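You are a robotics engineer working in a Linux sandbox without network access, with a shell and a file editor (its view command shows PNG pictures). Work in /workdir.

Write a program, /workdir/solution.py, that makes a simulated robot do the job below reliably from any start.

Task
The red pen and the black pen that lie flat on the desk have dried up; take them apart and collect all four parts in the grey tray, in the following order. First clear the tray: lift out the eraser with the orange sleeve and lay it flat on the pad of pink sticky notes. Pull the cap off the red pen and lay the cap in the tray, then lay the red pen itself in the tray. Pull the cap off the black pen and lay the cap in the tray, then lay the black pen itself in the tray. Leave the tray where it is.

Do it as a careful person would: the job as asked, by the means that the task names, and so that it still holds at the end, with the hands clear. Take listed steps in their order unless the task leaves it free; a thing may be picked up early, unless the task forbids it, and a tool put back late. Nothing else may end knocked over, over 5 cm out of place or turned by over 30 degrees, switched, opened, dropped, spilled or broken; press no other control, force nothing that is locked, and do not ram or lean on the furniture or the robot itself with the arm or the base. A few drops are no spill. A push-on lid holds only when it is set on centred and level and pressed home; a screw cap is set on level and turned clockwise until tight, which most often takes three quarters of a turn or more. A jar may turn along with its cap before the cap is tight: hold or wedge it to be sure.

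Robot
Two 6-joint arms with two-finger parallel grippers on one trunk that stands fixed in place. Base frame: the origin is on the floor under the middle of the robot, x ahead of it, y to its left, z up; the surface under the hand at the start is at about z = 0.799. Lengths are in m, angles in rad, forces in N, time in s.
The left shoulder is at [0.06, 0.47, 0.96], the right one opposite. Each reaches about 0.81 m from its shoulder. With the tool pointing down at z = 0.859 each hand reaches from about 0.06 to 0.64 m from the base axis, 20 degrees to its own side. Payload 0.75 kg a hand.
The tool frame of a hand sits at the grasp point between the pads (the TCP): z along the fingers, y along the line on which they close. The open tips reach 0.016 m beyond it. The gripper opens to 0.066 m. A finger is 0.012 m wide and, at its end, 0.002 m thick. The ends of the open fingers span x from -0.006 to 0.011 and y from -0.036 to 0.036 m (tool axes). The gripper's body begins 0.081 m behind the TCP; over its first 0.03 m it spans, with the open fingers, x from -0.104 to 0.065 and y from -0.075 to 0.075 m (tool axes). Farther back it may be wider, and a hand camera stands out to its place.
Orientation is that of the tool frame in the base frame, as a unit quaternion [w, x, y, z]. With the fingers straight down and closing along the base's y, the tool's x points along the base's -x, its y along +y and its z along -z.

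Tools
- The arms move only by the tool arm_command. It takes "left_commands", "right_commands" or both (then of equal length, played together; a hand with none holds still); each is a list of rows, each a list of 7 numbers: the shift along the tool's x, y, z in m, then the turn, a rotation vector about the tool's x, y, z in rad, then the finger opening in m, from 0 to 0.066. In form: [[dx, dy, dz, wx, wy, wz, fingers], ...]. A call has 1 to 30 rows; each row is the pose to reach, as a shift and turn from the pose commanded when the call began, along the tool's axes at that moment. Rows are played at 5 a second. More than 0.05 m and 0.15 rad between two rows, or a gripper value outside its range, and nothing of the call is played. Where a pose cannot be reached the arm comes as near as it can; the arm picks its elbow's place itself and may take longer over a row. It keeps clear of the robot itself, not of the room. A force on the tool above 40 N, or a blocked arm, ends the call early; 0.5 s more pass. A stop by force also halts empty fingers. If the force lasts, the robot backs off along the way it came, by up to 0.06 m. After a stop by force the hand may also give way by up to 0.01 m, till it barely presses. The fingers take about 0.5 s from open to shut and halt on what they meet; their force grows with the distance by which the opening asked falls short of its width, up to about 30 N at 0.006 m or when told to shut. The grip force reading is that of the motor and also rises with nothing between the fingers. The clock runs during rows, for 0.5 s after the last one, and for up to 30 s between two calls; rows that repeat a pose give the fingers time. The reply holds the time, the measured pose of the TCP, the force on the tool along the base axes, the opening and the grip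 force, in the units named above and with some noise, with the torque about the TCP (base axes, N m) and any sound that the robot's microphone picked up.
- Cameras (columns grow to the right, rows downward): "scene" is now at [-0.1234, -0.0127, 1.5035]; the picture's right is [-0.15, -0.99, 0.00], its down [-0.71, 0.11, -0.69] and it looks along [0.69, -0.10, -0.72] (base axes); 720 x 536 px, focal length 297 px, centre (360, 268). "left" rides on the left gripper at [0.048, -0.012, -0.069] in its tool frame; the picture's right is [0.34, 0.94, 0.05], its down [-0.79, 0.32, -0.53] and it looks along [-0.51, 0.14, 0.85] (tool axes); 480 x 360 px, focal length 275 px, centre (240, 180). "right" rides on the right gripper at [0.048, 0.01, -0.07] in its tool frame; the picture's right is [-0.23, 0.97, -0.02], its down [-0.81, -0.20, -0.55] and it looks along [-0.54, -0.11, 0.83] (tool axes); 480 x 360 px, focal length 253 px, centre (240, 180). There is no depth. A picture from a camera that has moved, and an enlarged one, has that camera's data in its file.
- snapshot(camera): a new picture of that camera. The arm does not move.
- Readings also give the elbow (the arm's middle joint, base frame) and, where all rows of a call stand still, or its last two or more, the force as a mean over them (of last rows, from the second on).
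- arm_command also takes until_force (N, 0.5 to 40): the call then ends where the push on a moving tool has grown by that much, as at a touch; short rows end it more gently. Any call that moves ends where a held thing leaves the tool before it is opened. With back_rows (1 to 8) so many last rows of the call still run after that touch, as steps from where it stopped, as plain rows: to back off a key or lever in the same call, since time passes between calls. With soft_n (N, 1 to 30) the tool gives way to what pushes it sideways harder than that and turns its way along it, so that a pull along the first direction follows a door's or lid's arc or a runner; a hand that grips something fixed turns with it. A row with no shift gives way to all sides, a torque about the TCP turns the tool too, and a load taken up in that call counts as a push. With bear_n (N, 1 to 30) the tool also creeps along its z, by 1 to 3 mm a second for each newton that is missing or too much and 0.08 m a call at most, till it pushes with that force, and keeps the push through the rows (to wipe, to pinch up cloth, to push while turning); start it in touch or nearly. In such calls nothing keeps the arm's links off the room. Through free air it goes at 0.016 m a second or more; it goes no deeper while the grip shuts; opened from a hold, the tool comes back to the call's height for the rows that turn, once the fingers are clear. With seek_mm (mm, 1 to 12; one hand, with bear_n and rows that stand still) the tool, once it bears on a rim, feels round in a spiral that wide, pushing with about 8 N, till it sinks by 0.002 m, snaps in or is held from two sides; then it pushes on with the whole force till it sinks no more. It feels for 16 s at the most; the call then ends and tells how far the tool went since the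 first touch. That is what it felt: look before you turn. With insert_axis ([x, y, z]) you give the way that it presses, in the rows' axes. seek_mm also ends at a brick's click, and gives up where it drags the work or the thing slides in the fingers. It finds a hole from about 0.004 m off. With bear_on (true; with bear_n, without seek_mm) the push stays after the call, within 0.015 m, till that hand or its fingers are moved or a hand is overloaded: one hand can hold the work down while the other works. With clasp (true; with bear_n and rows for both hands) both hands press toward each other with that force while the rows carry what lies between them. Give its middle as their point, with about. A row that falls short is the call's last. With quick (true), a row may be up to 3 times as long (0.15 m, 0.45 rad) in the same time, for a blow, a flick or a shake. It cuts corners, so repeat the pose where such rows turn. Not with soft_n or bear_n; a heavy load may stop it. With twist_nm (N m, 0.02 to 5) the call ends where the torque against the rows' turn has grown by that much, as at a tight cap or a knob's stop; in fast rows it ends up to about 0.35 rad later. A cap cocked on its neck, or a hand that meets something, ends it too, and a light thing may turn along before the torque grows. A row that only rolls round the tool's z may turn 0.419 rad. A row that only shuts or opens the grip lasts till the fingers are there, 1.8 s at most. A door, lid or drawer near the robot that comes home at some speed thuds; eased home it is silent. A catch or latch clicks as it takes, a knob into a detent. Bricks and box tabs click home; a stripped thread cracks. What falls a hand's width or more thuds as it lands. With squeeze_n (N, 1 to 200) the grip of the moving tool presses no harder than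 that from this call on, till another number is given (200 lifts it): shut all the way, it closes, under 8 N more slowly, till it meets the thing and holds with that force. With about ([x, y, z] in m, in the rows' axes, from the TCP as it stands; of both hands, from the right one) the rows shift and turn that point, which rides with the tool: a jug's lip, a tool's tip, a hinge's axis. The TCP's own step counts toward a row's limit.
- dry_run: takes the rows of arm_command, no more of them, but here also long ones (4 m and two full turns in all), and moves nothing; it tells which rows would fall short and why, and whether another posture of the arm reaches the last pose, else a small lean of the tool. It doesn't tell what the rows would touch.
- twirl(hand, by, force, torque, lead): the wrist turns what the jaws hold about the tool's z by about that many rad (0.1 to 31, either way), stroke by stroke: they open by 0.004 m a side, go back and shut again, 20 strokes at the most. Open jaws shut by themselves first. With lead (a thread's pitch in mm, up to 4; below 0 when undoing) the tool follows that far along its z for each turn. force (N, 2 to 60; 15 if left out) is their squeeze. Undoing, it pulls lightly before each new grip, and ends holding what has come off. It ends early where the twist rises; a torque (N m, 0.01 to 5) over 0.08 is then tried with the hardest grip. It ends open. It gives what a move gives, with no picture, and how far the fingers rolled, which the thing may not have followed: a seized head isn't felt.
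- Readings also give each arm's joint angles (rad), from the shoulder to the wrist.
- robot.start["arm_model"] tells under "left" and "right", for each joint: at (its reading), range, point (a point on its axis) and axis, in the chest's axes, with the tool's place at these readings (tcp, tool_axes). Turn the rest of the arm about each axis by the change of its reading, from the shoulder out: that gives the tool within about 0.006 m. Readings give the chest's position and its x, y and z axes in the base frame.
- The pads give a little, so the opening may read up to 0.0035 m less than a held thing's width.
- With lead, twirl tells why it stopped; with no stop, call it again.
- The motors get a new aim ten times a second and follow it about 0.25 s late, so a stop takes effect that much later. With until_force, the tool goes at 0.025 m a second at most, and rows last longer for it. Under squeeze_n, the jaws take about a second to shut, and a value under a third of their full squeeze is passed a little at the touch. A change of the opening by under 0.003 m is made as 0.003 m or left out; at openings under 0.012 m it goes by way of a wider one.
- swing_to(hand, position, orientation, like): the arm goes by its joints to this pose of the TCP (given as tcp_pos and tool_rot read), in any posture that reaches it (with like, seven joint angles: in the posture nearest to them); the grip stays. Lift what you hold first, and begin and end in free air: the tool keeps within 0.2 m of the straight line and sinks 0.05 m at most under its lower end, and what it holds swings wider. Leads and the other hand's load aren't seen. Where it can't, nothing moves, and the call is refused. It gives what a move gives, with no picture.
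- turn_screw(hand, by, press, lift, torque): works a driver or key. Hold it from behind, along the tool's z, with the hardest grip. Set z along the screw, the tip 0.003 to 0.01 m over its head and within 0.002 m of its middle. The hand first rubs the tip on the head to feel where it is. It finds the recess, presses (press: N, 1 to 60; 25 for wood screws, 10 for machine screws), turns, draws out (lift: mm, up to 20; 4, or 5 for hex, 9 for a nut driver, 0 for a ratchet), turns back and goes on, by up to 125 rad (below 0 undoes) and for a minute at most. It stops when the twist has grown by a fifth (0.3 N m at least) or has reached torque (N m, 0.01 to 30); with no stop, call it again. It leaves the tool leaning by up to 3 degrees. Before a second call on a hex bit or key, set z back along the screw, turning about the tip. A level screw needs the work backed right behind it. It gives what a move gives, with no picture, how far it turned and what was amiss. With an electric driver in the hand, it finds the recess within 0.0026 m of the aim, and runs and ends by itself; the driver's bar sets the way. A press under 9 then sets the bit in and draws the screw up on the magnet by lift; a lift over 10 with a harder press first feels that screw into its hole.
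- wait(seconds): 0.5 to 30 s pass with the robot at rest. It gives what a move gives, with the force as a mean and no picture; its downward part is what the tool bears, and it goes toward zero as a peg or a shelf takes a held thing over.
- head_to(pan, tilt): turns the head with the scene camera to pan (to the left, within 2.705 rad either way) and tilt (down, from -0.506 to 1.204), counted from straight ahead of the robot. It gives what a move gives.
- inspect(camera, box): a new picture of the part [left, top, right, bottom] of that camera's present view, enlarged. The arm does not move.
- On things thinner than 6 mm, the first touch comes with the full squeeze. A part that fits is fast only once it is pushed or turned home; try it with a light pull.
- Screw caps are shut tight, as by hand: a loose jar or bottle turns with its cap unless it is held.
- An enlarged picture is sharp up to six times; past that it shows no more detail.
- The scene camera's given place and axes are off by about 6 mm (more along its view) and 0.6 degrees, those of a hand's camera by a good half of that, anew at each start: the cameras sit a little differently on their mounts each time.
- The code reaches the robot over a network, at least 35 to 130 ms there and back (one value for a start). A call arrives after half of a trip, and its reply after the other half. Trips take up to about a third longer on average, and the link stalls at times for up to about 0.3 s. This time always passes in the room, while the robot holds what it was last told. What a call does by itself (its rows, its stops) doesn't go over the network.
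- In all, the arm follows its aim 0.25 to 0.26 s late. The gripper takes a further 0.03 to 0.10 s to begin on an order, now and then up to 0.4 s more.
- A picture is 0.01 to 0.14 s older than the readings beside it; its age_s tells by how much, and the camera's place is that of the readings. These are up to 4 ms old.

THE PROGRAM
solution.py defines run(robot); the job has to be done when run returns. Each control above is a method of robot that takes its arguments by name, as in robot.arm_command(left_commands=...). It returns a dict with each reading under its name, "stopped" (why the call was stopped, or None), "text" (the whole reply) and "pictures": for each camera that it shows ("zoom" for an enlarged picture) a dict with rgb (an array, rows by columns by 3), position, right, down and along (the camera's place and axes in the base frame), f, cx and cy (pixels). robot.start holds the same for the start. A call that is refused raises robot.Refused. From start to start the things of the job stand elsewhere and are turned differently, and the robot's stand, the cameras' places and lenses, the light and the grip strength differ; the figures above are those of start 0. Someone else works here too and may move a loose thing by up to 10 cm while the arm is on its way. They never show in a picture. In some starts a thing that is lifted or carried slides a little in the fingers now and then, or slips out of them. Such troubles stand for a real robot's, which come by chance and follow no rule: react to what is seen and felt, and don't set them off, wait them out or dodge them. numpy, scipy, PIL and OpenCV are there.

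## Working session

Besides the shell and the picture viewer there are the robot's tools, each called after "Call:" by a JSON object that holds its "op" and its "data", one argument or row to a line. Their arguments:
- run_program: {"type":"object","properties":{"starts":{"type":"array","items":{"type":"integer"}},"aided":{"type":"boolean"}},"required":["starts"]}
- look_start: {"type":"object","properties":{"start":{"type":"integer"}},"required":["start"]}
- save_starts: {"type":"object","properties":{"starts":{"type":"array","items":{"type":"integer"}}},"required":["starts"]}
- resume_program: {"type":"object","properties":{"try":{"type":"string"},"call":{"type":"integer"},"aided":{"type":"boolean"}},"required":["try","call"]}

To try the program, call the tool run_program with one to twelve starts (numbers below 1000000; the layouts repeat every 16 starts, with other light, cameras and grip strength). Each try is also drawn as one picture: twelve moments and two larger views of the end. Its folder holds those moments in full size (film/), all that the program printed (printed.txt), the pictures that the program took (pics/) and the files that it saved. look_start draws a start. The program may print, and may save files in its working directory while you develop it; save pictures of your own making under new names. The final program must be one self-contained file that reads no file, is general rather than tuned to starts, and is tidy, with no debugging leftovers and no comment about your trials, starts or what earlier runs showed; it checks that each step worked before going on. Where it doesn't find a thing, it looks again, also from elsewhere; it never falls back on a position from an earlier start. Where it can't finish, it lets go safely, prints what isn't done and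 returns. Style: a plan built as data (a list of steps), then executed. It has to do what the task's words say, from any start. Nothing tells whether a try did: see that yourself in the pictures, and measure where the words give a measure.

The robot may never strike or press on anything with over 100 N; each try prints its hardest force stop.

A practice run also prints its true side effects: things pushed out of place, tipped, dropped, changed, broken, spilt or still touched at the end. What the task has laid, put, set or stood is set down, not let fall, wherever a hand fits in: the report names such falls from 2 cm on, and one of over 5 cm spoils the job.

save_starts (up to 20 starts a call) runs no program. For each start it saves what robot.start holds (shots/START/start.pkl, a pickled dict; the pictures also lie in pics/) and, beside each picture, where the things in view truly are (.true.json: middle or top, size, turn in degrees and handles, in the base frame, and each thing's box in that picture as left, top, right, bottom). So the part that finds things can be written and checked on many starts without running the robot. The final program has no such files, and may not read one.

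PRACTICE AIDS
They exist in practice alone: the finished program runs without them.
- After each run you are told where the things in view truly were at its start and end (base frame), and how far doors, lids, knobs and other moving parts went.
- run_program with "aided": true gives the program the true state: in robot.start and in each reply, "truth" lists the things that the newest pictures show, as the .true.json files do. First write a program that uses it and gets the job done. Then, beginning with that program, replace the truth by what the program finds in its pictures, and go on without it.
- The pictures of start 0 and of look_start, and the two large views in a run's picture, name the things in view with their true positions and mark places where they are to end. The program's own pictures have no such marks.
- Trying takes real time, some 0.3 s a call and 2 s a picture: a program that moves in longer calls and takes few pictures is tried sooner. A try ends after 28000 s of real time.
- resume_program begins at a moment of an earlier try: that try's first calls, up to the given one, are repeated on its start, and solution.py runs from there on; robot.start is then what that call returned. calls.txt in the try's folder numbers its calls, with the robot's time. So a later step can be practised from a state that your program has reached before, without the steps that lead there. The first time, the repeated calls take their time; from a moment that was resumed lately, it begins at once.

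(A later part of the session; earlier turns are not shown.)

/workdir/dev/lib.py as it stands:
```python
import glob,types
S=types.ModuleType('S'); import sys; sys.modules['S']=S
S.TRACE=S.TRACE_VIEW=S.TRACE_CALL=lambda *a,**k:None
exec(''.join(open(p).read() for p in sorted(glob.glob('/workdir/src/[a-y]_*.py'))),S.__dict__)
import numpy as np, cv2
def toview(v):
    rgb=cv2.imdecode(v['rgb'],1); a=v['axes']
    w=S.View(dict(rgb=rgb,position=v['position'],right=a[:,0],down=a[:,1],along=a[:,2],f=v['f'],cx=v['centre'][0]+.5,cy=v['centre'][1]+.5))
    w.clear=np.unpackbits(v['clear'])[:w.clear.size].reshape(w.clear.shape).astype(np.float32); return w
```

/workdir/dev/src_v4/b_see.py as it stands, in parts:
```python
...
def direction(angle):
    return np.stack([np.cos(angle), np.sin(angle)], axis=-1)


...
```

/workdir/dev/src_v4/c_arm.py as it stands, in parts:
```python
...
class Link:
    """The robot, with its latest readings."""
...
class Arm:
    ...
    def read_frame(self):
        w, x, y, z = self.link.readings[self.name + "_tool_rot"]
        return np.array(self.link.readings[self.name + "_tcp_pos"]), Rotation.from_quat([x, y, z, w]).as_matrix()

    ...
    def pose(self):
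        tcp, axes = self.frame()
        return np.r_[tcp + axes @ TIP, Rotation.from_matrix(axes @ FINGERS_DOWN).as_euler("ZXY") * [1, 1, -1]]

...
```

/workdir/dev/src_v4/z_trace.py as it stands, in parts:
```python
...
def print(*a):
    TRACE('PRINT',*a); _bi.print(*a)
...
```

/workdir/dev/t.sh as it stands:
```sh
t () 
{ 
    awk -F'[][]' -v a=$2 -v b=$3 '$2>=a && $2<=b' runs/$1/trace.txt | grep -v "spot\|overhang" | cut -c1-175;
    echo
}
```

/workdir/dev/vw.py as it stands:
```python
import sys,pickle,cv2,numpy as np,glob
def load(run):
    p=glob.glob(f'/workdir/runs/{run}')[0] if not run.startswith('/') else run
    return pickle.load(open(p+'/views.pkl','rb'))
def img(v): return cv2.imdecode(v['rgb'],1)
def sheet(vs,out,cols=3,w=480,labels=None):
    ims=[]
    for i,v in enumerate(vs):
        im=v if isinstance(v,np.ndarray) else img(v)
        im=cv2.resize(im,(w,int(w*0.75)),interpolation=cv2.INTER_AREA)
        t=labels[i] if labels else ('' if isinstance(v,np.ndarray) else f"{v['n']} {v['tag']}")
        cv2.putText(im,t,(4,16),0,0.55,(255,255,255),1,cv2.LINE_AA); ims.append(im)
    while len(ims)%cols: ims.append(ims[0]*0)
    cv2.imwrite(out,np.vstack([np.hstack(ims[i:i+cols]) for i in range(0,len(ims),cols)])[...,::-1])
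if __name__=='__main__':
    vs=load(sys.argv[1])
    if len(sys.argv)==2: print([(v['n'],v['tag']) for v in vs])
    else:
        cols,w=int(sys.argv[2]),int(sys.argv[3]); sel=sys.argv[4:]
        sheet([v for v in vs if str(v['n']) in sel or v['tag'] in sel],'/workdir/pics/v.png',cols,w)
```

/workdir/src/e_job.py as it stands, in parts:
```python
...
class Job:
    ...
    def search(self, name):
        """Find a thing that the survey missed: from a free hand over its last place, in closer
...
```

Call:
{"op": "run_program", "data": {
  "starts": [64,94,99,110,115,116,118,119,122,125]
}}

```text
start 64: the program ran to its end; ended at 465 s after 396 calls; force stops 0; side effects: none; picture: runs/028_start64/film.png
truly, at the start (base frame, m): eraser middle [0.633, -0.082, 0.809], turned -2.0 degrees; pink sticky notes middle [0.501, 0.082, 0.803], turned -146.0 degrees; red pen middle [0.464, -0.138, 0.804], turned -6.0 degrees; grey stamp tray middle [0.633, -0.082, 0.81], turned -2.0 degrees; grey stamp tray top [0.633, -0.082, 0.803], turned -2.0 degrees; black pen middle [0.419, -0.128, 0.804], turned -10.0 degrees; black pen cap middle [0.411, -0.18, 0.805], turned -10.0 degrees; red pen cap middle [0.459, -0.19, 0.805], turned -6.0 degrees; blank white sheet middle [0.624, 0.272, 0.799], its own corners [[0.551, 0.377, 0.802], [0.55, 0.167, 0.802], [0.698, 0.166, 0.799], [0.699, 0.376, 0.799]], 100% lying open
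truly, at the end (base frame, m): eraser middle [0.507, 0.103, 0.814], turned 76.0 degrees; pink sticky notes middle [0.502, 0.083, 0.803], turned -145.0 degrees; red pen middle [0.641, -0.084, 0.806], turned -21.0 degrees; grey stamp tray middle [0.634, -0.081, 0.81], turned -2.0 degrees; grey stamp tray top [0.634, -0.081, 0.803], turned -2.0 degrees; black pen middle [0.621, -0.082, 0.806], turned -21.0 degrees; violet ink pad lid middle [0.53, -0.592, 0.811], turned to -0.0 degrees (shut 0.0, open 178.0); violet ink pad middle [0.53, -0.593, 0.804], turned -69.0 degrees; stamped sheet middle [0.603, -0.401, 0.799], its own corners [[0.513, -0.288, 0.801], [0.492, -0.5, 0.799], [0.696, -0.517, 0.802], [0.712, -0.303, 0.799]], 100% lying open; yellow slip middle [0.613, 0.503, 0.799], its own corners [[0.57, 0.583, 0.802], [0.551, 0.436, 0.799], [0.655, 0.423, 0.802], [0.674, 0.57, 0.799]], 100% lying open; teal stamp middle [0.59, -0.682, 0.818], turned 120.0 degrees; pink stamp middle [0.659, -0.58, 0.818], turned -66.0 degrees; blank white sheet middle [0.624, 0.272, 0.799], its own corners [[0.551, 0.377, 0.802], [0.55, 0.167, 0.802], [0.698, 0.166, 0.799], [0.699, 0.376, 0.799]], 100% lying open
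truly, parts that move: violet ink pad lid turns from 0 (shut) to 178 (open) degrees: -0 at the start, -0 to -0 on the way, -0 at the end; red ink pad lid turns from 0 (shut) to 178 (open) degrees: -0 at the start, -0 to -0 on the way, -0 at the end
Trying to lay the red barrel in the tray: the red barrel does not show where it was
Done: the eraser lies on the pad and the four parts lie in the tray.

start 94: the program ran to its end; ended at 455 s after 384 calls; force stops 0; side effects: none; picture: runs/028_start94/film.png
truly, at the start (base frame, m): eraser middle [0.675, 0.131, 0.807], turned 24.0 degrees; pink sticky notes middle [0.629, 0.298, 0.803], turned -105.0 degrees; red pen middle [0.527, 0.055, 0.803], turned 3.0 degrees; grey stamp tray middle [0.675, 0.131, 0.808], turned 24.0 degrees; grey stamp tray top [0.675, 0.131, 0.801], turned 24.0 degrees; black pen middle [0.477, 0.043, 0.803], turned -4.0 degrees; black pen cap middle [0.474, -0.009, 0.804], turned -4.0 degrees; red pen cap middle [0.53, 0.003, 0.804], turned 3.0 degrees; blank white sheet middle [0.626, 0.483, 0.798], its own corners [[0.538, 0.577, 0.8], [0.568, 0.369, 0.801], [0.714, 0.39, 0.798], [0.685, 0.598, 0.798]], 100% lying open; stamped sheet middle [0.703, -0.186, 0.798], its own corners [[0.598, -0.087, 0.8], [0.608, -0.299, 0.798], [0.813, -0.287, 0.801], [0.797, -0.072, 0.798]], 100% lying open
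truly, at the end (base frame, m): eraser middle [0.637, 0.298, 0.813], turned 21.0 degrees; pink sticky notes middle [0.629, 0.298, 0.803], turned -105.0 degrees; red pen middle [0.677, 0.134, 0.805], turned 43.0 degrees; grey stamp tray middle [0.675, 0.13, 0.808], turned 24.0 degrees; grey stamp tray top [0.675, 0.13, 0.801], turned 24.0 degrees; black pen middle [0.665, 0.126, 0.805], turned 44.0 degrees; blank white sheet middle [0.626, 0.483, 0.798], its own corners [[0.538, 0.577, 0.8], [0.568, 0.369, 0.801], [0.714, 0.39, 0.798], [0.685, 0.598, 0.798]], 100% lying open; violet ink pad lid middle [0.639, -0.405, 0.809], turned to -0.0 degrees (shut 0.0, open 178.0); violet ink pad middle [0.639, -0.406, 0.802], turned -123.0 degrees; yellow slip middle [0.581, 0.71, 0.798], its own corners [[0.527, 0.783, 0.8], [0.53, 0.635, 0.798], [0.635, 0.638, 0.801], [0.632, 0.785, 0.798]], 100% lying open
truly, parts that move: violet ink pad lid turns from 0 (shut) to 178 (open) degrees: -0 at the start, -0 to -0 on the way, -0 at the end; red ink pad lid turns from 0 (shut) to 178 (open) degrees: -0 at the start, -0 to -0 on the way, -0 at the end
Done: the eraser lies on the pad and the four parts lie in the tray.

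start 99: the program ran to its end; ended at 355 s after 311 calls; force stops 0; side effects: none; picture: runs/028_start99/film.png
truly, at the start (base frame, m): eraser middle [0.586, 0.0, 0.811], turned -11.0 degrees; pink sticky notes middle [0.489, 0.169, 0.807], turned -178.0 degrees; red pen middle [0.446, -0.062, 0.807], turned 2.0 degrees; grey stamp tray middle [0.586, 0.0, 0.812], turned -11.0 degrees; grey stamp tray top [0.586, 0.0, 0.805], turned -11.0 degrees; black pen middle [0.377, -0.047, 0.807], turned -11.0 degrees; black pen cap middle [0.367, -0.098, 0.808], turned -11.0 degrees; red pen cap middle [0.449, -0.113, 0.808], turned 2.0 degrees; blank white sheet middle [0.567, 0.358, 0.802], its own corners [[0.489, 0.46, 0.804], [0.498, 0.25, 0.805], [0.645, 0.256, 0.802], [0.636, 0.466, 0.802]], 100% lying open; stamped sheet middle [0.578, -0.315, 0.802], its own corners [[0.483, -0.206, 0.804], [0.473, -0.419, 0.802], [0.677, -0.427, 0.805], [0.683, -0.212, 0.802]], 100% lying open
truly, at the end (base frame, m): eraser middle [0.493, 0.173, 0.817], turned 47.0 degrees; pink sticky notes middle [0.489, 0.169, 0.807], turned -178.0 degrees; red pen middle [0.589, 0.015, 0.809], turned 8.0 degrees; grey stamp tray middle [0.587, 0.01, 0.812], turned -11.0 degrees; grey stamp tray top [0.587, 0.01, 0.805], turned -11.0 degrees; black pen middle [0.573, 0.016, 0.809], turned 8.0 degrees; violet ink pad lid middle [0.475, -0.528, 0.813], turned to -0.0 degrees (shut 0.0, open 178.0); violet ink pad middle [0.475, -0.529, 0.806], turned -55.0 degrees; yellow slip middle [0.544, 0.588, 0.802], its own corners [[0.498, 0.666, 0.804], [0.486, 0.519, 0.802], [0.59, 0.511, 0.805], [0.602, 0.658, 0.802]], 100% lying open; blank white sheet middle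 [0.567, 0.358, 0.802], its own corners [[0.489, 0.46, 0.804], [0.498, 0.25, 0.805], [0.645, 0.256, 0.802], [0.636, 0.466, 0.802]], 100% lying open; cream stamp middle [0.618, -0.469, 0.82], turned 117.0 degrees; stamped sheet middle [0.57, -0.316, 0.802], its own corners [[0.476, -0.206, 0.804], [0.463, -0.418, 0.802], [0.668, -0.428, 0.805], [0.675, -0.213, 0.802]], 100% lying open; cream stamp cap middle [0.618, -0.469, 0.807], turned 117.0 degrees; teal stamp middle [0.621, -0.609, 0.82], turned 32.0 degrees; teal stamp cap middle [0.621, -0.609, 0.807], turned 32.0 degrees; pink stamp middle [0.688, -0.554, 0.82], turned -16.0 degrees
truly, parts that move: violet ink pad lid turns from 0 (shut) to 178 (open) degrees: -0 at the start, -0 to -0 on the way, -0 at the end; red ink pad lid turns from 0 (shut) to 178 (open) degrees: -0 at the start, -0 to -0 on the way, -0 at the end
Trying to lay the red cap in the tray: the red cap slipped out of the right hand
Done: the eraser lies on the pad and the four parts lie in the tray.

start 110: the program ran to its end; ended at 507 s after 388 calls; force stops 0; side effects: none; picture: runs/028_start110/film.png
truly, at the start (base frame, m): eraser middle [0.675, 0.131, 0.807], turned 24.0 degrees; pink sticky notes middle [0.629, 0.298, 0.803], turned -105.0 degrees; red pen middle [0.527, 0.055, 0.803], turned 3.0 degrees; grey stamp tray middle [0.675, 0.131, 0.808], turned 24.0 degrees; grey stamp tray top [0.675, 0.131, 0.801], turned 24.0 degrees; black pen middle [0.477, 0.043, 0.803], turned -4.0 degrees; black pen cap middle [0.474, -0.009, 0.804], turned -4.0 degrees; red pen cap middle [0.53, 0.003, 0.804], turned 3.0 degrees; blank white sheet middle [0.626, 0.483, 0.798], its own corners [[0.538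, 0.577, 0.8], [0.568, 0.369, 0.801], [0.714, 0.39, 0.798], [0.685, 0.598, 0.798]], 100% lying open; stamped sheet middle [0.703, -0.186, 0.798], its own corners [[0.598, -0.087, 0.8], [0.608, -0.299, 0.798], [0.813, -0.287, 0.801], [0.797, -0.072, 0.798]], 100% lying open
truly, at the end (base frame, m): eraser middle [0.635, 0.298, 0.813], turned 22.0 degrees; pink sticky notes middle [0.629, 0.298, 0.803], turned -105.0 degrees; red pen middle [0.683, 0.133, 0.805], turned 42.0 degrees; grey stamp tray middle [0.679, 0.13, 0.808], turned 23.0 degrees; grey stamp tray top [0.679, 0.13, 0.801], turned 23.0 degrees; black pen middle [0.666, 0.123, 0.805], turned 43.0 degrees; blank white sheet middle [0.626, 0.483, 0.798], its own corners [[0.538, 0.577, 0.8], [0.568, 0.369, 0.801], [0.714, 0.39, 0.798], [0.685, 0.598, 0.798]], 100% lying open; violet ink pad lid middle [0.639, -0.405, 0.809], turned to -0.0 degrees (shut 0.0, open 178.0); violet ink pad middle [0.639, -0.406, 0.802], turned -123.0 degrees
truly, parts that move: violet ink pad lid turns from 0 (shut) to 178 (open) degrees: -0 at the start, -0 to -0 on the way, -0 at the end; red ink pad lid turns from 0 (shut) to 178 (open) degrees: -0 at the start, -0 to -0 on the way, -0 at the end
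Done: the eraser lies on the pad and the four parts lie in the tray.

start 115: the program ran to its end; ended at 1103 s after 988 calls; force stops 0; side effects: none; picture: runs/028_start115/film.png
truly, at the start (base frame, m): eraser middle [0.586, 0.0, 0.811], turned -11.0 degrees; pink sticky notes middle [0.489, 0.169, 0.807], turned -178.0 degrees; red pen middle [0.446, -0.062, 0.807], turned 2.0 degrees; grey stamp tray middle [0.586, 0.0, 0.812], turned -11.0 degrees; grey stamp tray top [0.586, 0.0, 0.805], turned -11.0 degrees; black pen middle [0.377, -0.047, 0.807], turned -11.0 degrees; black pen cap middle [0.367, -0.098, 0.808], turned -11.0 degrees; red pen cap middle [0.449, -0.113, 0.808], turned 2.0 degrees; stamped sheet middle [0.578, -0.315, 0.802], its own corners [[0.483, -0.206, 0.804], [0.473, -0.419, 0.802], [0.677, -0.427, 0.805], [0.683, -0.212, 0.802]], 100% lying open; blank white sheet middle [0.567, 0.358, 0.802], its own corners [[0.489, 0.46, 0.804], [0.498, 0.25, 0.805], [0.645, 0.256, 0.802], [0.636, 0.466, 0.802]], 100% lying open
truly, at the end (base frame, m): eraser middle [0.494, 0.174, 0.817], turned 39.0 degrees; pink sticky notes middle [0.489, 0.169, 0.807], turned -178.0 degrees; red pen middle [0.593, -0.003, 0.809], turned -30.0 degrees; grey stamp tray middle [0.585, 0.001, 0.812], turned -11.0 degrees; grey stamp tray top [0.585, 0.001, 0.805], turned -11.0 degrees; black pen middle [0.407, 0.014, 0.806], turned 0.0 degrees; violet ink pad lid middle [0.475, -0.528, 0.813], turned to -0.0 degrees (shut 0.0, open 178.0); violet ink pad middle [0.475, -0.529, 0.806], turned -55.0 degrees; yellow slip middle [0.544, 0.588, 0.802], its own corners [[0.498, 0.666, 0.804], [0.486, 0.519, 0.802], [0.59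, 0.511, 0.805], [0.602, 0.658, 0.802]], 100% lying open; blank white sheet middle [0.567, 0.358, 0.802], its own corners [[0.489, 0.46, 0.804], [0.498, 0.25, 0.805], [0.645, 0.256, 0.802], [0.636, 0.466, 0.802]], 100% lying open; cream stamp middle [0.618, -0.469, 0.82], turned 117.0 degrees; stamped sheet middle [0.578, -0.315, 0.802], its own corners [[0.483, -0.206, 0.804], [0.473, -0.419, 0.802], [0.677, -0.427, 0.805], [0.683, -0.212, 0.802]], 100% lying open; teal stamp middle [0.621, -0.609, 0.82], turned 32.0 degrees; teal stamp cap middle [0.621, -0.609, 0.807], turned 32.0 degrees
truly, parts that move: violet ink pad lid turns from 0 (shut) to 178 (open) degrees: -0 at the start, -0 to -0 on the way, -0 at the end; red ink pad lid turns from 0 (shut) to 178 (open) degrees: -0 at the start, -0 to -0 on the way, -0 at the end
Trying to pull the cap off the red pen: the cap did not come off
Trying to pull the cap off the black pen: the cap did not come off
Trying to pull the cap off the black pen: the cap did not come off
Trying to pull the cap off the black pen: the cap did not come off
Trying to pull the cap off the black pen: the cap did not come off
Trying to pull the cap off the black pen: the cap did not come off
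Trying to pull the cap off the black pen: the cap did not come off
Trying to pull the cap off the black pen: the cap did not come off
Not done: pull the cap off the black pen
Not done: lay the black cap in the tray
Not done: lay the black barrel in the tray

start 116: the program ran to its end; ended at 407 s after 352 calls; force stops 0; side effects: none; picture: runs/028_start116/film.png
truly, at the start (base frame, m): eraser middle [0.625, -0.109, 0.801], turned -5.0 degrees; pink sticky notes middle [0.478, 0.089, 0.796], turned 19.0 degrees; red pen middle [0.488, -0.166, 0.796], turned -8.0 degrees; grey stamp tray middle [0.625, -0.109, 0.802], turned -5.0 degrees; grey stamp tray top [0.625, -0.109, 0.795], turned -5.0 degrees; black pen middle [0.417, -0.162, 0.796], turned -4.0 degrees; black pen cap middle [0.414, -0.214, 0.798], turned -4.0 degrees; red pen cap middle [0.481, -0.217, 0.798], turned -8.0 degrees; stamped sheet middle [0.592, -0.441, 0.791], its own corners [[0.507, -0.325, 0.793], [0.478, -0.536, 0.791], [0.682, -0.561, 0.795], [0.705, -0.347, 0.791]], 100% lying open; blank white sheet middle [0.638, 0.231, 0.791], its own corners [[0.568, 0.339, 0.794], [0.559, 0.129, 0.795], [0.707, 0.123, 0.791], [0.716, 0.333, 0.791]], 100% lying open; violet ink pad lid middle [0.508, -0.652, 0.803], turned to -0.0 degrees (shut 0.0, open 178.0); cream stamp middle [0.609, -0.615, 0.81], turned 146.0 degrees; violet ink pad middle [0.509, -0.653, 0.796], turned -58.0 degrees
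truly, at the end (base frame, m): eraser middle [0.476, 0.089, 0.808], turned 64.0 degrees; pink sticky notes middle [0.478, 0.089, 0.796], turned 19.0 degrees; red pen middle [0.633, -0.112, 0.799], turned -24.0 degrees; grey stamp tray middle [0.625, -0.109, 0.802], turned -5.0 degrees; grey stamp tray top [0.625, -0.109, 0.795], turned -5.0 degrees; black pen middle [0.612, -0.109, 0.799], turned -23.0 degrees; violet ink pad lid middle [0.508, -0.652, 0.803], turned to -0.0 degrees (shut 0.0, open 178.0); violet ink pad middle [0.509, -0.653, 0.796], turned -58.0 degrees; stamped sheet middle [0.592, -0.441, 0.791], its own corners [[0.507, -0.325, 0.793], [0.478, -0.536, 0.791], [0.682, -0.561, 0.795], [0.705, -0.347, 0.791]], 100% lying open; yellow slip middle [0.634, 0.462, 0.791], its own corners [[0.594, 0.543, 0.794], [0.57, 0.397, 0.791], [0.674, 0.381, 0.795], [0.698, 0.527, 0.791]], 100% lying open; cream stamp middle [0.609, -0.615, 0.81], turned 146.0 degrees; cream stamp cap middle [0.609, -0.615, 0.796], turned 146.0 degrees
truly, parts that move: violet ink pad lid turns from 0 (shut) to 178 (open) degrees: -0 at the start, -0 to -0 on the way, -0 at the end; red ink pad lid turns from 0 (shut) to 178 (open) degrees: -0 at the start, -0 to -0 on the way, -0 at the end
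Done: the eraser lies on the pad and the four parts lie in the tray.

start 118: the program ran to its end; ended at 443 s after 414 calls; force stops 0; side effects: none; picture: runs/028_start118/film.png
truly, at the start (base frame, m): eraser middle [0.605, -0.111, 0.807], turned 3.0 degrees; pink sticky notes middle [0.437, 0.029, 0.802], turned -33.0 degrees; red pen middle [0.473, -0.147, 0.802], turned -17.0 degrees; grey stamp tray middle [0.605, -0.111, 0.808], turned 3.0 degrees; grey stamp tray top [0.605, -0.111, 0.801], turned 3.0 degrees; black pen middle [0.408, -0.147, 0.802], turned -11.0 degrees; black pen cap middle [0.398, -0.198, 0.803], turned -11.0 degrees; red pen cap middle [0.458, -0.197, 0.803], turned -17.0 degrees; stamped sheet middle [0.594, -0.422, 0.797], its own corners [[0.504, -0.309, 0.799], [0.484, -0.521, 0.797], [0.688, -0.538, 0.8], [0.703, -0.324, 0.797]], 100% lying open; violet ink pad lid middle [0.516, -0.65, 0.809], turned to -0.0 degrees (shut 0.0, open 178.0); violet ink pad middle [0.516, -0.651, 0.802], turned -115.0 degrees; cream stamp middle [0.621, -0.612, 0.816], turned 88.0 degrees; cream stamp cap middle [0.621, -0.612, 0.802], turned 88.0 degrees; blank white sheet middle [0.613, 0.251, 0.797], its own corners [[0.54, 0.356, 0.8], [0.539, 0.146, 0.8], [0.687, 0.146, 0.797], [0.688, 0.356, 0.797]], 100% lying open
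truly, at the end (base frame, m): eraser middle [0.441, 0.03, 0.813], turned 12.0 degrees; pink sticky notes middle [0.437, 0.029, 0.802], turned -33.0 degrees; red pen middle [0.609, -0.106, 0.805], turned -15.0 degrees; grey stamp tray middle [0.606, -0.104, 0.808], turned 5.0 degrees; grey stamp tray top [0.606, -0.104, 0.801], turned 5.0 degrees; black pen middle [0.591, -0.108, 0.805], turned -15.0 degrees; violet ink pad lid middle [0.516, -0.65, 0.809], turned to -0.0 degrees (shut 0.0, open 178.0); violet ink pad middle [0.516, -0.651, 0.802], turned -115.0 degrees; stamped sheet middle [0.594, -0.422, 0.797], its own corners [[0.504, -0.309, 0.799], [0.484, -0.521, 0.797], [0.688, -0.538, 0.8], [0.703, -0.324, 0.797]], 100% lying open; yellow slip middle [0.601, 0.482, 0.797], its own corners [[0.558, 0.562, 0.8], [0.54, 0.415, 0.797], [0.644, 0.402, 0.8], [0.662, 0.549, 0.797]], 100% lying open; cream stamp middle [0.621, -0.612, 0.816], turned 88.0 degrees; cream stamp cap middle [0.621, -0.612, 0.802], turned 88.0 degrees; blank white sheet middle [0.613, 0.251, 0.797], its own corners [[0.54, 0.356, 0.8], [0.539, 0.146, 0.8], [0.687, 0.146, 0.797], [0.688, 0.356, 0.797]], 100% lying open
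truly, parts that move: violet ink pad lid turns from 0 (shut) to 178 (open) degrees: -0 at the start, -0 to -0 on the way, -0 at the end; red ink pad lid turns from 0 (shut) to 178 (open) degrees: -0 at the start, -0 to -0 on the way, -0 at the end
Trying to lay the eraser on the pad: the eraser slipped out of the right hand
Done: the eraser lies on the pad and the four parts lie in the tray.

start 119: the program ran to its end; ended at 306 s after 271 calls; force stops 0; side effects: none; picture: runs/028_start119/film.png
truly, at the start (base frame, m): eraser middle [0.561, -0.009, 0.8], turned -19.0 degrees; pink sticky notes middle [0.416, 0.202, 0.795], turned -33.0 degrees; red pen middle [0.43, -0.084, 0.796], turned 8.0 degrees; grey stamp tray middle [0.561, -0.009, 0.801], turned -19.0 degrees; grey stamp tray top [0.561, -0.009, 0.794], turned -19.0 degrees; black pen middle [0.368, -0.082, 0.796], turned 11.0 degrees; black pen cap middle [0.379, -0.133, 0.797], turned 11.0 degrees; red pen cap middle [0.438, -0.135, 0.797], turned 8.0 degrees; blank white sheet middle [0.562, 0.34, 0.79], its own corners [[0.485, 0.442, 0.793], [0.492, 0.233, 0.794], [0.64, 0.238, 0.79], [0.632, 0.448, 0.79]], 100% lying open; stamped sheet middle [0.568, -0.333, 0.79], its own corners [[0.474, -0.224, 0.793], [0.462, -0.436, 0.79], [0.666, -0.445, 0.794], [0.674, -0.231, 0.79]], 100% lying open
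truly, at the end (base frame, m): eraser middle [0.419, 0.203, 0.806], turned 11.0 degrees; pink sticky notes middle [0.416, 0.202, 0.795], turned -33.0 degrees; red pen middle [0.559, -0.011, 0.798], turned 0.0 degrees; grey stamp tray middle [0.561, -0.009, 0.801], turned -19.0 degrees; grey stamp tray top [0.561, -0.009, 0.794], turned -19.0 degrees; black pen middle [0.542, 0.0, 0.798], turned 0.0 degrees; violet ink pad lid middle [0.472, -0.525, 0.802], turned to -0.0 degrees (shut 0.0, open 178.0); violet ink pad middle [0.473, -0.526, 0.795], turned -60.0 degrees; yellow slip middle [0.541, 0.571, 0.79], its own corners [[0.495, 0.649, 0.793], [0.483, 0.501, 0.79], [0.587, 0.492, 0.794], [0.6, 0.64, 0.79]], 100% lying open; blank white sheet middle [0.562, 0.34, 0.79], its own corners [[0.485, 0.442, 0.793], [0.492, 0.233, 0.794], [0.64, 0.238, 0.79], [0.632, 0.448, 0.79]], 100% lying open; stamped sheet middle [0.568, -0.333, 0.79], its own corners [[0.474, -0.224, 0.793], [0.462, -0.436, 0.79], [0.666, -0.445, 0.794], [0.674, -0.231, 0.79]], 100% lying open; pink stamp middle [0.605, -0.585, 0.809], turned -69.0 degrees; pink stamp cap middle [0.605, -0.585, 0.795], turned -69.0 degrees; cream stamp middle [0.627, -0.532, 0.809], turned 144.0 degrees
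truly, parts that move: violet ink pad lid turns from 0 (shut) to 178 (open) degrees: -0 at the start, -0 to -0 on the way, -0 at the end; red ink pad lid turns from 0 (shut) to 178 (open) degrees: -0 at the start, -0 to -0 on the way, -0 at the end
Done: the eraser lies on the pad and the four parts lie in the tray.

start 122: the program ran to its end; ended at 326 s after 269 calls; force stops 0; side effects: none; picture: runs/028_start122/film.png
truly, at the start (base frame, m): eraser middle [0.598, -0.031, 0.815], turned -6.0 degrees; pink sticky notes middle [0.304, 0.12, 0.81], turned -57.0 degrees; red pen middle [0.434, -0.093, 0.811], turned -2.0 degrees; grey stamp tray middle [0.598, -0.031, 0.816], turned -6.0 degrees; grey stamp tray top [0.598, -0.031, 0.809], turned -6.0 degrees; black pen middle [0.366, -0.102, 0.811], turned 7.0 degrees; black pen cap middle [0.374, -0.154, 0.812], turned 7.0 degrees; red pen cap middle [0.433, -0.145, 0.812], turned -2.0 degrees; stamped sheet middle [0.581, -0.364, 0.806], its own corners [[0.488, -0.253, 0.808], [0.474, -0.465, 0.805], [0.678, -0.477, 0.809], [0.687, -0.262, 0.805]], 100% lying open; blank white sheet middle [0.581, 0.31, 0.806], its own corners [[0.504, 0.413, 0.808], [0.51, 0.203, 0.809], [0.658, 0.207, 0.805], [0.652, 0.417, 0.805]], 100% lying open; violet ink pad lid middle [0.536, -0.596, 0.817], turned to -0.0 degrees (shut 0.0, open 178.0); cream stamp middle [0.62, -0.561, 0.824], turned 59.0 degrees; violet ink pad middle [0.537, -0.596, 0.81], turned -61.0 degrees
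truly, at the end (base frame, m): eraser middle [0.303, 0.122, 0.821], turned 85.0 degrees; pink sticky notes middle [0.304, 0.12, 0.81], turned -57.0 degrees; red pen middle [0.617, -0.032, 0.813], turned 154.0 degrees; grey stamp tray middle [0.598, -0.031, 0.816], turned -6.0 degrees; grey stamp tray top [0.598, -0.031, 0.809], turned -6.0 degrees; black pen middle [0.593, -0.027, 0.813], turned -30.0 degrees; yellow slip middle [0.562, 0.54, 0.806], its own corners [[0.517, 0.619, 0.808], [0.503, 0.472, 0.805], [0.607, 0.462, 0.809], [0.621, 0.609, 0.805]], 100% lying open; violet ink pad lid middle [0.536, -0.596, 0.817], turned to -0.0 degrees (shut 0.0, open 178.0); violet ink pad middle [0.537, -0.596, 0.81], turned -61.0 degrees; stamped sheet middle [0.581, -0.364, 0.806], its own corners [[0.488, -0.253, 0.808], [0.474, -0.465, 0.805], [0.678, -0.477, 0.809], [0.687, -0.262, 0.805]], 100% lying open; blank white sheet middle [0.581, 0.31, 0.806], its own corners [[0.504, 0.413, 0.808], [0.51, 0.203, 0.809], [0.658, 0.207, 0.805], [0.652, 0.417, 0.805]], 100% lying open; cream stamp middle [0.62, -0.561, 0.824], turned 59.0 degrees
truly, parts that move: violet ink pad lid turns from 0 (shut) to 178 (open) degrees: -0 at the start, -0 to -0 on the way, -0 at the end; red ink pad lid turns from 0 (shut) to 178 (open) degrees: -0 at the start, -0 to -0 on the way, -0 at the end
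Done: the eraser lies on the pad and the four parts lie in the tray.

start 125: the program ran to its end; ended at 464 s after 418 calls; force stops 0; side effects: none; picture: runs/028_start125/film.png
truly, at the start (base frame, m): eraser middle [0.592, -0.062, 0.802], turned -2.0 degrees; pink sticky notes middle [0.346, 0.123, 0.798], turned 169.0 degrees; red pen middle [0.463, -0.113, 0.798], turned -16.0 degrees; grey stamp tray middle [0.592, -0.062, 0.804], turned -2.0 degrees; grey stamp tray top [0.592, -0.062, 0.797], turned -2.0 degrees; black pen middle [0.389, -0.095, 0.798], turned -13.0 degrees; black pen cap middle [0.378, -0.146, 0.799], turned -13.0 degrees; red pen cap middle [0.45, -0.163, 0.799], turned -16.0 degrees; blank white sheet middle [0.603, 0.293, 0.793], its own corners [[0.531, 0.399, 0.796], [0.527, 0.19, 0.797], [0.675, 0.187, 0.793], [0.679, 0.397, 0.793]], 100% lying open; stamped sheet middle [0.574, -0.38, 0.793], its own corners [[0.486, -0.265, 0.795], [0.463, -0.477, 0.793], [0.666, -0.497, 0.796], [0.685, -0.283, 0.793]], 100% lying open
truly, at the end (base frame, m): eraser middle [0.348, 0.127, 0.809], turned 33.0 degrees; pink sticky notes middle [0.346, 0.123, 0.798], turned 169.0 degrees; red pen middle [0.597, -0.061, 0.801], turned -20.0 degrees; grey stamp tray middle [0.591, -0.061, 0.804], turned -2.0 degrees; grey stamp tray top [0.591, -0.061, 0.797], turned -2.0 degrees; black pen middle [0.578, -0.064, 0.801], turned -20.0 degrees; violet ink pad lid middle [0.488, -0.556, 0.805], turned to -0.0 degrees (shut 0.0, open 178.0); violet ink pad middle [0.488, -0.557, 0.798], turned -96.0 degrees; stamped sheet middle [0.574, -0.38, 0.793], its own corners [[0.486, -0.265, 0.795], [0.463, -0.477, 0.793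], [0.666, -0.497, 0.796], [0.685, -0.283, 0.793]], 100% lying open; cream stamp middle [0.593, -0.553, 0.812], turned 50.0 degrees; yellow slip middle [0.594, 0.524, 0.793], its own corners [[0.552, 0.605, 0.796], [0.532, 0.458, 0.793], [0.636, 0.444, 0.796], [0.656, 0.591, 0.793]], 100% lying open; cream stamp cap middle [0.593, -0.553, 0.798], turned 50.0 degrees; teal stamp middle [0.595, -0.605, 0.812], turned 62.0 degrees; teal stamp cap middle [0.595, -0.605, 0.798], turned 62.0 degrees; blank white sheet middle [0.603, 0.293, 0.793], its own corners [[0.531, 0.399, 0.796], [0.527, 0.19, 0.797], [0.675, 0.187, 0.793], [0.679, 0.397, 0.793]], 100% lying open
truly, parts that move: violet ink pad lid turns from 0 (shut) to 178 (open) degrees: -0 at the start, -0 to -0 on the way, -0 at the end; red ink pad lid turns from 0 (shut) to 178 (open) degrees: -0 at the start, -0 to -0 on the way, -0 at the end
Trying to pull the cap off the red pen: the cap did not come off
Done: the eraser lies on the pad and the four parts lie in the tray.
```

```bash
cd /workdir && python3 dev/rep.py 028 | grep -v "PRINT Done"; python3 dev/ends.py 028
```

```text
== 028_start110
  tray moved 62 [ 3. -2.]
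   grip ['33.3'] pulls ['[12.7, 31.3, -7.3] slid -0.73', '[14.1, -23.3, -8.2] slid -0.722'] downs [1, 0, -2, 0, 0, 0, 0, -1] align min 0.45
== 028_start115
   [109] PRINT Trying to pull the cap off the red pen: the cap did not come off
   [318] PRINT Trying to pull the cap off the black pen: the cap did not come off
   [424] PRINT Trying to pull the cap off the black pen: the cap did not come off
   [531] PRINT Trying to pull the cap off the black pen: the cap did not come off
   [635] PRINT Trying to pull the cap off the black pen: the cap did not come off
   [736] PRINT Trying to pull the cap off the black pen: the cap did not come off
   [835] PRINT Trying to pull the cap off the black pen: the cap did not come off
   [941] PRINT Trying to pull the cap off the black pen: the cap did not come off
   [988] PRINT Not done: pull the cap off the black pen
   [988] PRINT Not done: lay the black cap in the tray
   [988] PRINT Not done: lay the black barrel in the tray
   grip ['21.9'] pulls ['[15.3, 27.4, -6.9] slid 0.179'] downs [0, 0, -2, -1, 0, 1, 0, 0, 0, -1, 0] align min 0.65
== 028_start116
   grip ['22.9'] pulls ['[11.2, -22.8, -10.4] slid 0.515', '[12.7, -29.3, -8.5] slid 1.063'] downs [1, -2, 0, -1, 0, -1, 0] align min 0.77
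== 028_start118
   [42] NOTE arm_command stopped in row 4 (right hand): the held thing left the tool; the commanded pose is now the measured one []
   [42] PRINT Trying to lay the eraser on the pad: the eraser slipped out of the right hand
  tray moved 47 [-0.  8.]
  tray moved 380 [ 2. -2.]
   grip ['22.3'] pulls ['[9.3, 27.4, -8.6] slid 0.423', '[8.3, 25.3, -8.3] slid 0.584'] downs [0, 1, -1, 3, 2, 0, -1, -2] align min 0.75
== 028_start119
   grip ['23.4'] pulls ['[8.0, 21.0, -7.1] slid -0.453', '[7.3, 19.3, -7.3] slid -0.386'] downs [2, 1, -3, -2, 0] align min 0.78
== 028_start122
   grip ['30.8'] pulls ['[11.4, 19.8, -8.6] slid -0.403', '[8.3, 20.5, -6.1] slid -0.127'] downs [2, 0, 0, -2, -2] align min 0.56
== 028_start125
   [153] PRINT Trying to pull the cap off the red pen: the cap did not come off
   grip ['21.4'] pulls ['[12.9, -27.8, -7.8] slid -0.044', '[11.0, 22.3, -8.0] slid 0.383'] downs [1, -1, 1, 0, 1, -1, -2] align min 0.75
== 028_start64
   [212] PRINT Trying to lay the red barrel in the tray: the red barrel does not show where it was
   grip ['33.0'] pulls ['[10.7, -27.6, -8.3] slid 0.617', '[10.8, 26.5, -10.7] slid 0.353'] downs [1, 3, 1, -1, 0, -2, 0, 0] align min 0.78
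== 028_start94
   grip ['23.6'] pulls ['[14.3, 26.0, -7.3] slid -0.725', '[14.2, -26.4, -6.9] slid -1.533'] downs [5, 0, 0, 0, -3, 0, 1, 0] align min 0.61
== 028_start99
  tray moved 67 [1. 9.]
   [128] NOTE arm_command stopped in row 5 (right hand): the held thing left the tool; the commanded pose is now the measured one ['heard: thud']
   [128] PRINT Trying to lay the red cap in the tray: the red cap slipped out of the right hand
   grip ['33.2'] pulls ['[10.2, 25.5, -7.7] slid -0.02', '[9.8, 30.1, -9.6] slid 0.149'] downs [1, 2, -1, -1, -1] align min 0.77
```

View /workdir/pics/ends.png

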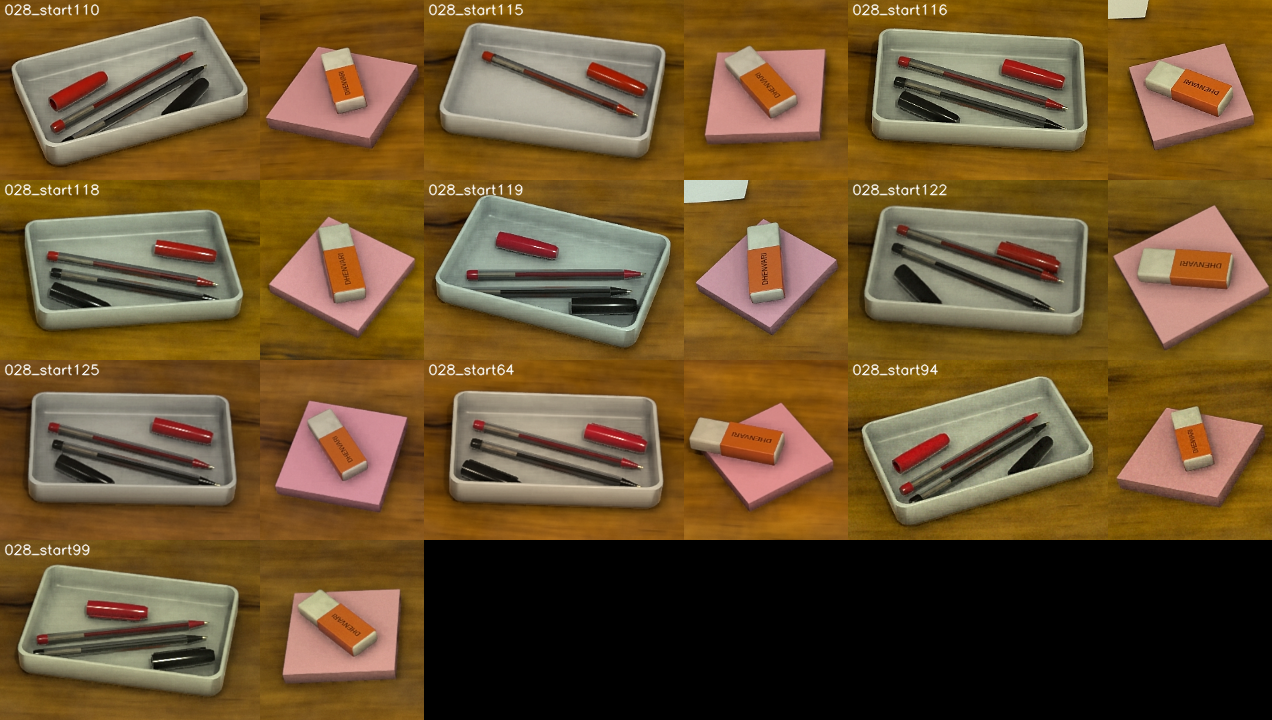

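```bash
cd /workdir; cat > dev/pull3.py <<'E'
import sys,glob,pickle,types,re; sys.path[:0]=['/workdir/dev']
from lib import *
np.set_printoptions(precision=1,suppress=True,linewidth=220)
for r in sys.argv[1:]:
    r='/workdir/runs/'+r
    log=pickle.load(open(r+'/log.pkl','rb')); st=log[0][2]
    link=S.Link(types.SimpleNamespace(start=st)); arms=[S.Arm(link,h,{}) for h in('left','right')]
    ns=[int(l[1:].split(']')[0]) for l in open(r+'/trace.txt') if re.search(r'\] pull -?\d',l)]
    for g in np.split(ns,np.nonzero(np.diff(ns)>1)[0]+1):
        s=None; out=[]
        for n in [g[0]-1,*g]:
            link.readings=o=log[n][2]
            if 'left_tcp_pos' not in o: continue
            L,R=arms; ap=np.linalg.norm(R.pose[:3]-L.pose[:3]); s=s or ap
            d=S.direction(L.pose[3])
            T=[(np.cross(a.read_frame()[0]-a.shoulder,o[a.name+'_contact_force'])+o[a.name+'_wrist_torque'])[2]/(sg*np.cross(a.pose[:3]-a.shoulder,np.r_[d,0])[2]) for a,sg in zip(arms,(1,-1))]
            out.append('[%.0f T%.1f %.1f %.1f]'%((ap-s)*1e3,np.mean(T),L.width*1e3,R.width*1e3))
        print(r[-3:],g[-1],'pop' if 'pop' in o['text'] else 'NO','G %.0f %.0f'%(o['left_gripper_force'],o['right_gripper_force']),*out[-4:])
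E
python3 dev/pull3.py 028_start115 028_start125 027_start40 027_start73 027_start76 027_start95 028_start116
```

```text
115 97 NO G 22 0 [-0 T1.6 6.6 12.3] [-0 T4.6 6.6 12.3] [0 T7.7 6.6 12.3] [21 T-2.3 6.6 15.7]
115 191 pop G 21 22 [-0 T9.1 6.6 11.9] [-0 T10.2 6.6 11.9] [0 T13.7 6.6 11.9] [36 T-2.3 6.6 11.9]
115 301 NO G 22 22 [0 T11.4 6.6 12.3] [0 T12.8 6.6 12.3] [3 T16.7 6.6 12.3] [9 T15.6 6.6 12.3]
115 404 NO G 22 23 [-0 T13.3 6.6 11.9] [0 T14.5 6.6 11.9] [3 T16.3 6.6 11.9] [11 T16.6 6.6 11.9]
115 512 NO G 22 22 [0 T12.4 6.6 11.9] [0 T14.9 6.6 11.9] [1 T16.5 6.6 11.9] [9 T15.8 6.6 11.9]
115 617 NO G 22 22 [0 T12.0 6.6 11.9] [0 T14.7 6.6 11.9] [8 T13.5 6.3 11.9] [13 T14.1 6.3 11.9]
115 716 NO G 23 22 [0 T15.0 6.6 11.9] [2 T15.7 6.6 11.9] [8 T16.8 6.6 11.9] [14 T16.6 6.6 11.9]
115 820 NO G 22 22 [-0 T10.4 6.6 11.9] [0 T12.8 6.6 11.9] [1 T15.0 6.6 11.9] [9 T13.5 6.6 11.9]
115 921 NO G 22 22 [-0 T14.5 6.6 11.9] [1 T16.8 6.6 11.9] [8 T16.7 6.6 11.9] [14 T15.7 6.6 11.9]
125 135 NO G 21 21 [0 T12.0 6.6 11.9] [1 T13.4 6.6 11.9] [4 T15.3 6.6 11.9] [12 T13.2 6.6 11.9]
125 241 pop G 21 21 [-0 T11.3 6.6 11.9] [-0 T14.7 6.6 11.9] [-0 T15.3 6.6 11.9] [45 T-4.1 6.6 11.9]
125 347 pop G 21 21 [-0 T4.9 6.6 12.3] [-0 T7.6 6.6 12.3] [0 T11.6 6.6 12.3] [23 T-4.2 6.6 12.3]
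t40 101 pop G 20 20 [0 T9.1 6.8 12.3] [0 T12.0 6.8 12.3] [0 T14.4 6.8 12.3] [43 T-2.6 6.8 12.3]
t40 249 pop G 20 20 [-0 T0.4 6.8 12.3] [-0 T2.2 6.8 12.3] [-1 T6.7 6.8 12.2] [20 T-2.3 6.8 12.2]
t73 122 pop G 20 21 [3 T4.9 6.7 12.2] [3 T6.7 6.7 12.2] [4 T10.5 6.7 12.2] [26 T-2.8 6.9 12.2]
t73 236 pop G 20 20 [0 T3.4 6.7 12.2] [-0 T5.9 6.7 12.2] [-0 T7.5 6.7 12.2] [24 T0.1 6.7 12.2]
t76 98 pop G 21 21 [0 T9.2 6.7 12.2] [-0 T10.6 6.7 12.2] [-0 T13.4 6.7 12.2] [51 T-3.3 6.7 12.2]
t76 250 pop G 21 20 [-0 T6.5 6.7 12.2] [-0 T9.8 6.7 12.2] [0 T12.5 6.7 12.2] [41 T-3.0 6.7 12.2]
t95 130 pop G 22 22 [1 T9.0 6.5 11.9] [1 T12.0 6.5 11.9] [1 T14.7 6.5 11.9] [39 T-1.6 6.5 11.9]
t95 268 pop G 22 22 [0 T7.7 6.5 12.2] [0 T8.9 6.5 12.2] [-0 T12.1 6.5 12.2] [35 T-1.0 6.5 12.2]
116 137 pop G 23 23 [0 T2.3 6.7 12.0] [1 T5.8 6.7 12.0] [1 T8.9 6.7 12.0] [22 T-1.6 6.7 12.0]
116 282 pop G 23 23 [0 T9.5 6.7 12.0] [1 T11.5 6.7 12.0] [1 T13.6 6.7 12.0] [25 T-3.5 6.7 12.0]
```

```bash
cd /workdir && source dev/t.sh; t 028_start99 27 42 | cut -c1-140; t 028_start118 27 42 | cut -c1-140; grep "overhang eraser\|set down eraser\|ROUTE eraser" runs/028_start64/trace.txt | head -6 | cut -c1-200
```

```text
[27]   move left [550.5   9.5 858.4] [-9.4  0.  42. ] err [-1.4  1.3  4. ] [-0.2 -0.5  0.3] [-21.0, 24.7, 1.0] [-10.4   7.2] 0.041
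[28]   move left [560.3   7.8 825.2] [-9.4  0.  42. ] err [ 0.1 -0.6 -0.7] [ 0.4  0.3 -0.1] [-23.5, 26.1, 2.3] [-9.4  6.2] 0.041
[29] still there? eraser 0.879 0.945 [-4.  0.]
[30]   move left [560.5   7.2 820.6] [-9.   0.3 41.9] err [-0.5  0.1 -0.8] [-0.2  0.2 -0.3] [-19.8, 21.7, 2.8] [-9.4  3.9] 0.041
[31]   move left [560.    7.4 815.7] [-9.2  0.4 41.6] err [-0.1  0.7 -1. ] [-0.  -0.1  0.1] [8.1, -9.0, 3.8] [ -8.3 -11.1] 0.041
[32]   move left [559.9   8.  810.8] [-9.3  0.3 41.7] err [ 0.3 -0.3  2.6] [ 0.2 -0.2  0.1] [5.2, -6.9, 4.7] [-10.  -11.3] 0.041
[33]   move left [560.2   7.7 809.4] [-9.1  0.2 41.8] err [-0.6  1.1 -2.3] [ 0.1  0.2 -0.2] [-9.3, 11.9, 4.3] [-10.3  -2.1] 0.041
[34]   move left [559.7   8.8 805. ] [-9.   0.4 41.6] err [0.3 0.1 2.3] [-0.2  0.1  0.1] [3.3, -5.6, 4.8] [-10.4 -10.8] 0.041
[35]   move left [560.    8.9 805.4] [-9.2  0.5 41.7] err [0.2 0.1 1.5] [0.3 0.  0.1] [-7.1, 6.9, 7.0] [-14.6  -8.2] 0.041
[36]   move left [560.2   9.  809.4] [-9.   0.5 41.8] err [-0.4  0.1 -0.9] [-0.1  0.1 -0.2] [-19.1, 22.4, 2.1] [-7.2  6.4] 0.041
[37]   move left [559.9   9.1 809.7] [-9.   0.6 41.6] err [ 0.5 -0.4 -1.5] [ 0.  -0.2  0.2] [23.1, -27.7, -5.0] [ 6.8 -6.7] 0.041
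[38]   move left [560.3   8.8 809.4] [-9.   0.4 41.8] err [-0.2 -0.3 -0.1] [ 0.2 -0.2  0. ] [23.3, -26.1, -9.0] [13.5 -0. ] 0.041
[39]   move left [560.1   8.4 810.5] [-8.8  0.2 41.8] err [-1.2  0.9 -1.8] [-0.1  0.3 -0.5] [7.3, -10.0, -7.7] [10.5  6.3] 0.041
[40]   move left [558.9   9.3 809.9] [-9.   0.5 41.3] err [-0.1  0.4 -1.3] [ 0.1  0.1 -0. ] [1.5, -1.3, -8.6] [11.6 11.4] 0.041
[41]   move left [558.8   9.7 809.8] [-8.8  0.5 41.3] err [ 0.9 -1.   2.5] [-0.1 -0.1  0.1] [-0.2, 0.2, -6.9] [8.7 9.7] 0.041
[42]   move left [559.7   8.7 810.7] [-9.   0.5 41.4] err [1.6 0.2 2.4] [ 0.2 -0.   0.5] [14.5, -18.3, -1.1] [ 0.2 -7.5] 0.041

[27]   move right [ 576.4 -105.6  854.8] [ 3.8  0.  32. ] err [-2.1  0.2 -0.6] [-0.3  0.5 -0.3] [-20.2, -16.8, 0.3] [-9.1 10.3] 0.041
[28]   move right [ 586.4 -104.9  822.1] [ 3.8  0.  32. ] err [ 0.  -0.9  0.4] [ 0.1  0.1 -0.5] [-20.3, -17.0, 3.8] [-12.3   6.4] 0.041
[29] still there? eraser 0.946 0.924 [-0.  -0.5]
[30]   move right [ 586.4 -105.3  818.5] [ 3.9  0.1 31.5] err [1.9 0.6 2.4] [0.  0.1 0.6] [5.2, 5.7, 5.9] [-10.9 -13.7] 0.041
[31]   move right [ 588.3 -104.7  816.9] [ 3.9  0.2 32.1] err [-0.2 -0.4  0.1] [-0.1  0.   0. ] [5.1, 3.8, 4.5] [ -8.9 -11.1] 0.041
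[32]   move right [ 588.1 -105.1  813. ] [ 3.8  0.3 32.1] err [ 0.  -0.1  0.8] [0. 0. 0.] [5.1, 4.7, 5.9] [-11.1 -13.5] 0.041
[33]   move right [ 588.1 -105.2  809.8] [ 3.8  0.3 32.1] err [-0.   0.1 -1.2] [-0.1  0.   0. ] [5.2, 4.1, 4.8] [ -9.5 -11.8] 0.041
[34]   move right [ 588.1 -105.1  806.1] [ 3.7  0.3 32.1] err [-0.3  0.3  0.2] [0.1 0.1 0. ] [5.0, 4.7, 6.4] [-12.  -14.3] 0.041
[35]   move right [ 587.8 -104.7  804.4] [ 3.8  0.4 32.1] err [-0.  -0.6 -1.3] [-0.  -0.1 -0.1] [-4.0, -2.4, 7.5] [-14.8  -9.5] 0.041
[36]   move right [ 587.8 -105.4  801. ] [ 3.8  0.3 32. ] err [0.3 0.1 1.9] [-0.  -0.   0.1] [-5.3, -4.1, 7.1] [-14.3  -7.7] 0.041
[37]   move right [ 588.1 -105.3  806.3] [ 3.8  0.3 32.1] err [-0.1  0.2 -0.4] [-0.1 -0.1 -0.1] [-10.4, -10.3, 1.1] [-5.6  5.5] 0.041
[38]   move right [ 588.  -105.1  807.1] [ 3.7  0.2 32. ] err [1.2 0.7 3.4] [0. 0. 0.] [-7.4, -5.5, -2.7] [0.7 7.9] 0.041
[39]   move right [ 589.2 -104.4  807.6] [ 3.7  0.2 32. ] err [-1.1 -0.2 -2.5] [0.4 0.  0.2] [14.8, 13.6, 4.1] [ -7.5 -18.5] 0.041
[40] grasped Hold(name='eraser', along=-0.003, skew=0.0, lean=0.5585053606381855, width=0.023211646143531984) 0.022 22.3 -2.179 [ 1.1 -0.8 -
[42] NOTE arm_command stopped in row 4 (right hand): the held thing left the tool; the commanded pose is now the measured one []
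[42] PRINT Trying to lay the eraser on the pad: the eraser slipped out of the right hand

[21] overhang eraser 192.166 [208.3  18.6]
[21] ROUTE eraser right 2.3 Hold(name='eraser', along=-0.003, skew=0.13962634015954636, lean=0.7330382858376184, width=0.023404390202141693) [ 5.6  0.  42. ] [56.1  0.  42. ]
[48] set down eraser 0.773 [507.   81.2 806.6] 48.087
[58] overhang eraser 9.448 [-7.7 19.9]
[58] ROUTE eraser left 2.0 Hold(name='eraser', along=0.006, skew=0.0, lean=0.5585053606381855, width=0.02363909021883713) [-105.9    6.    32. ] [-102.2    0.    32. ]
[93] set down eraser 2.743 [507.1  81.2 806.6] -102.186
```

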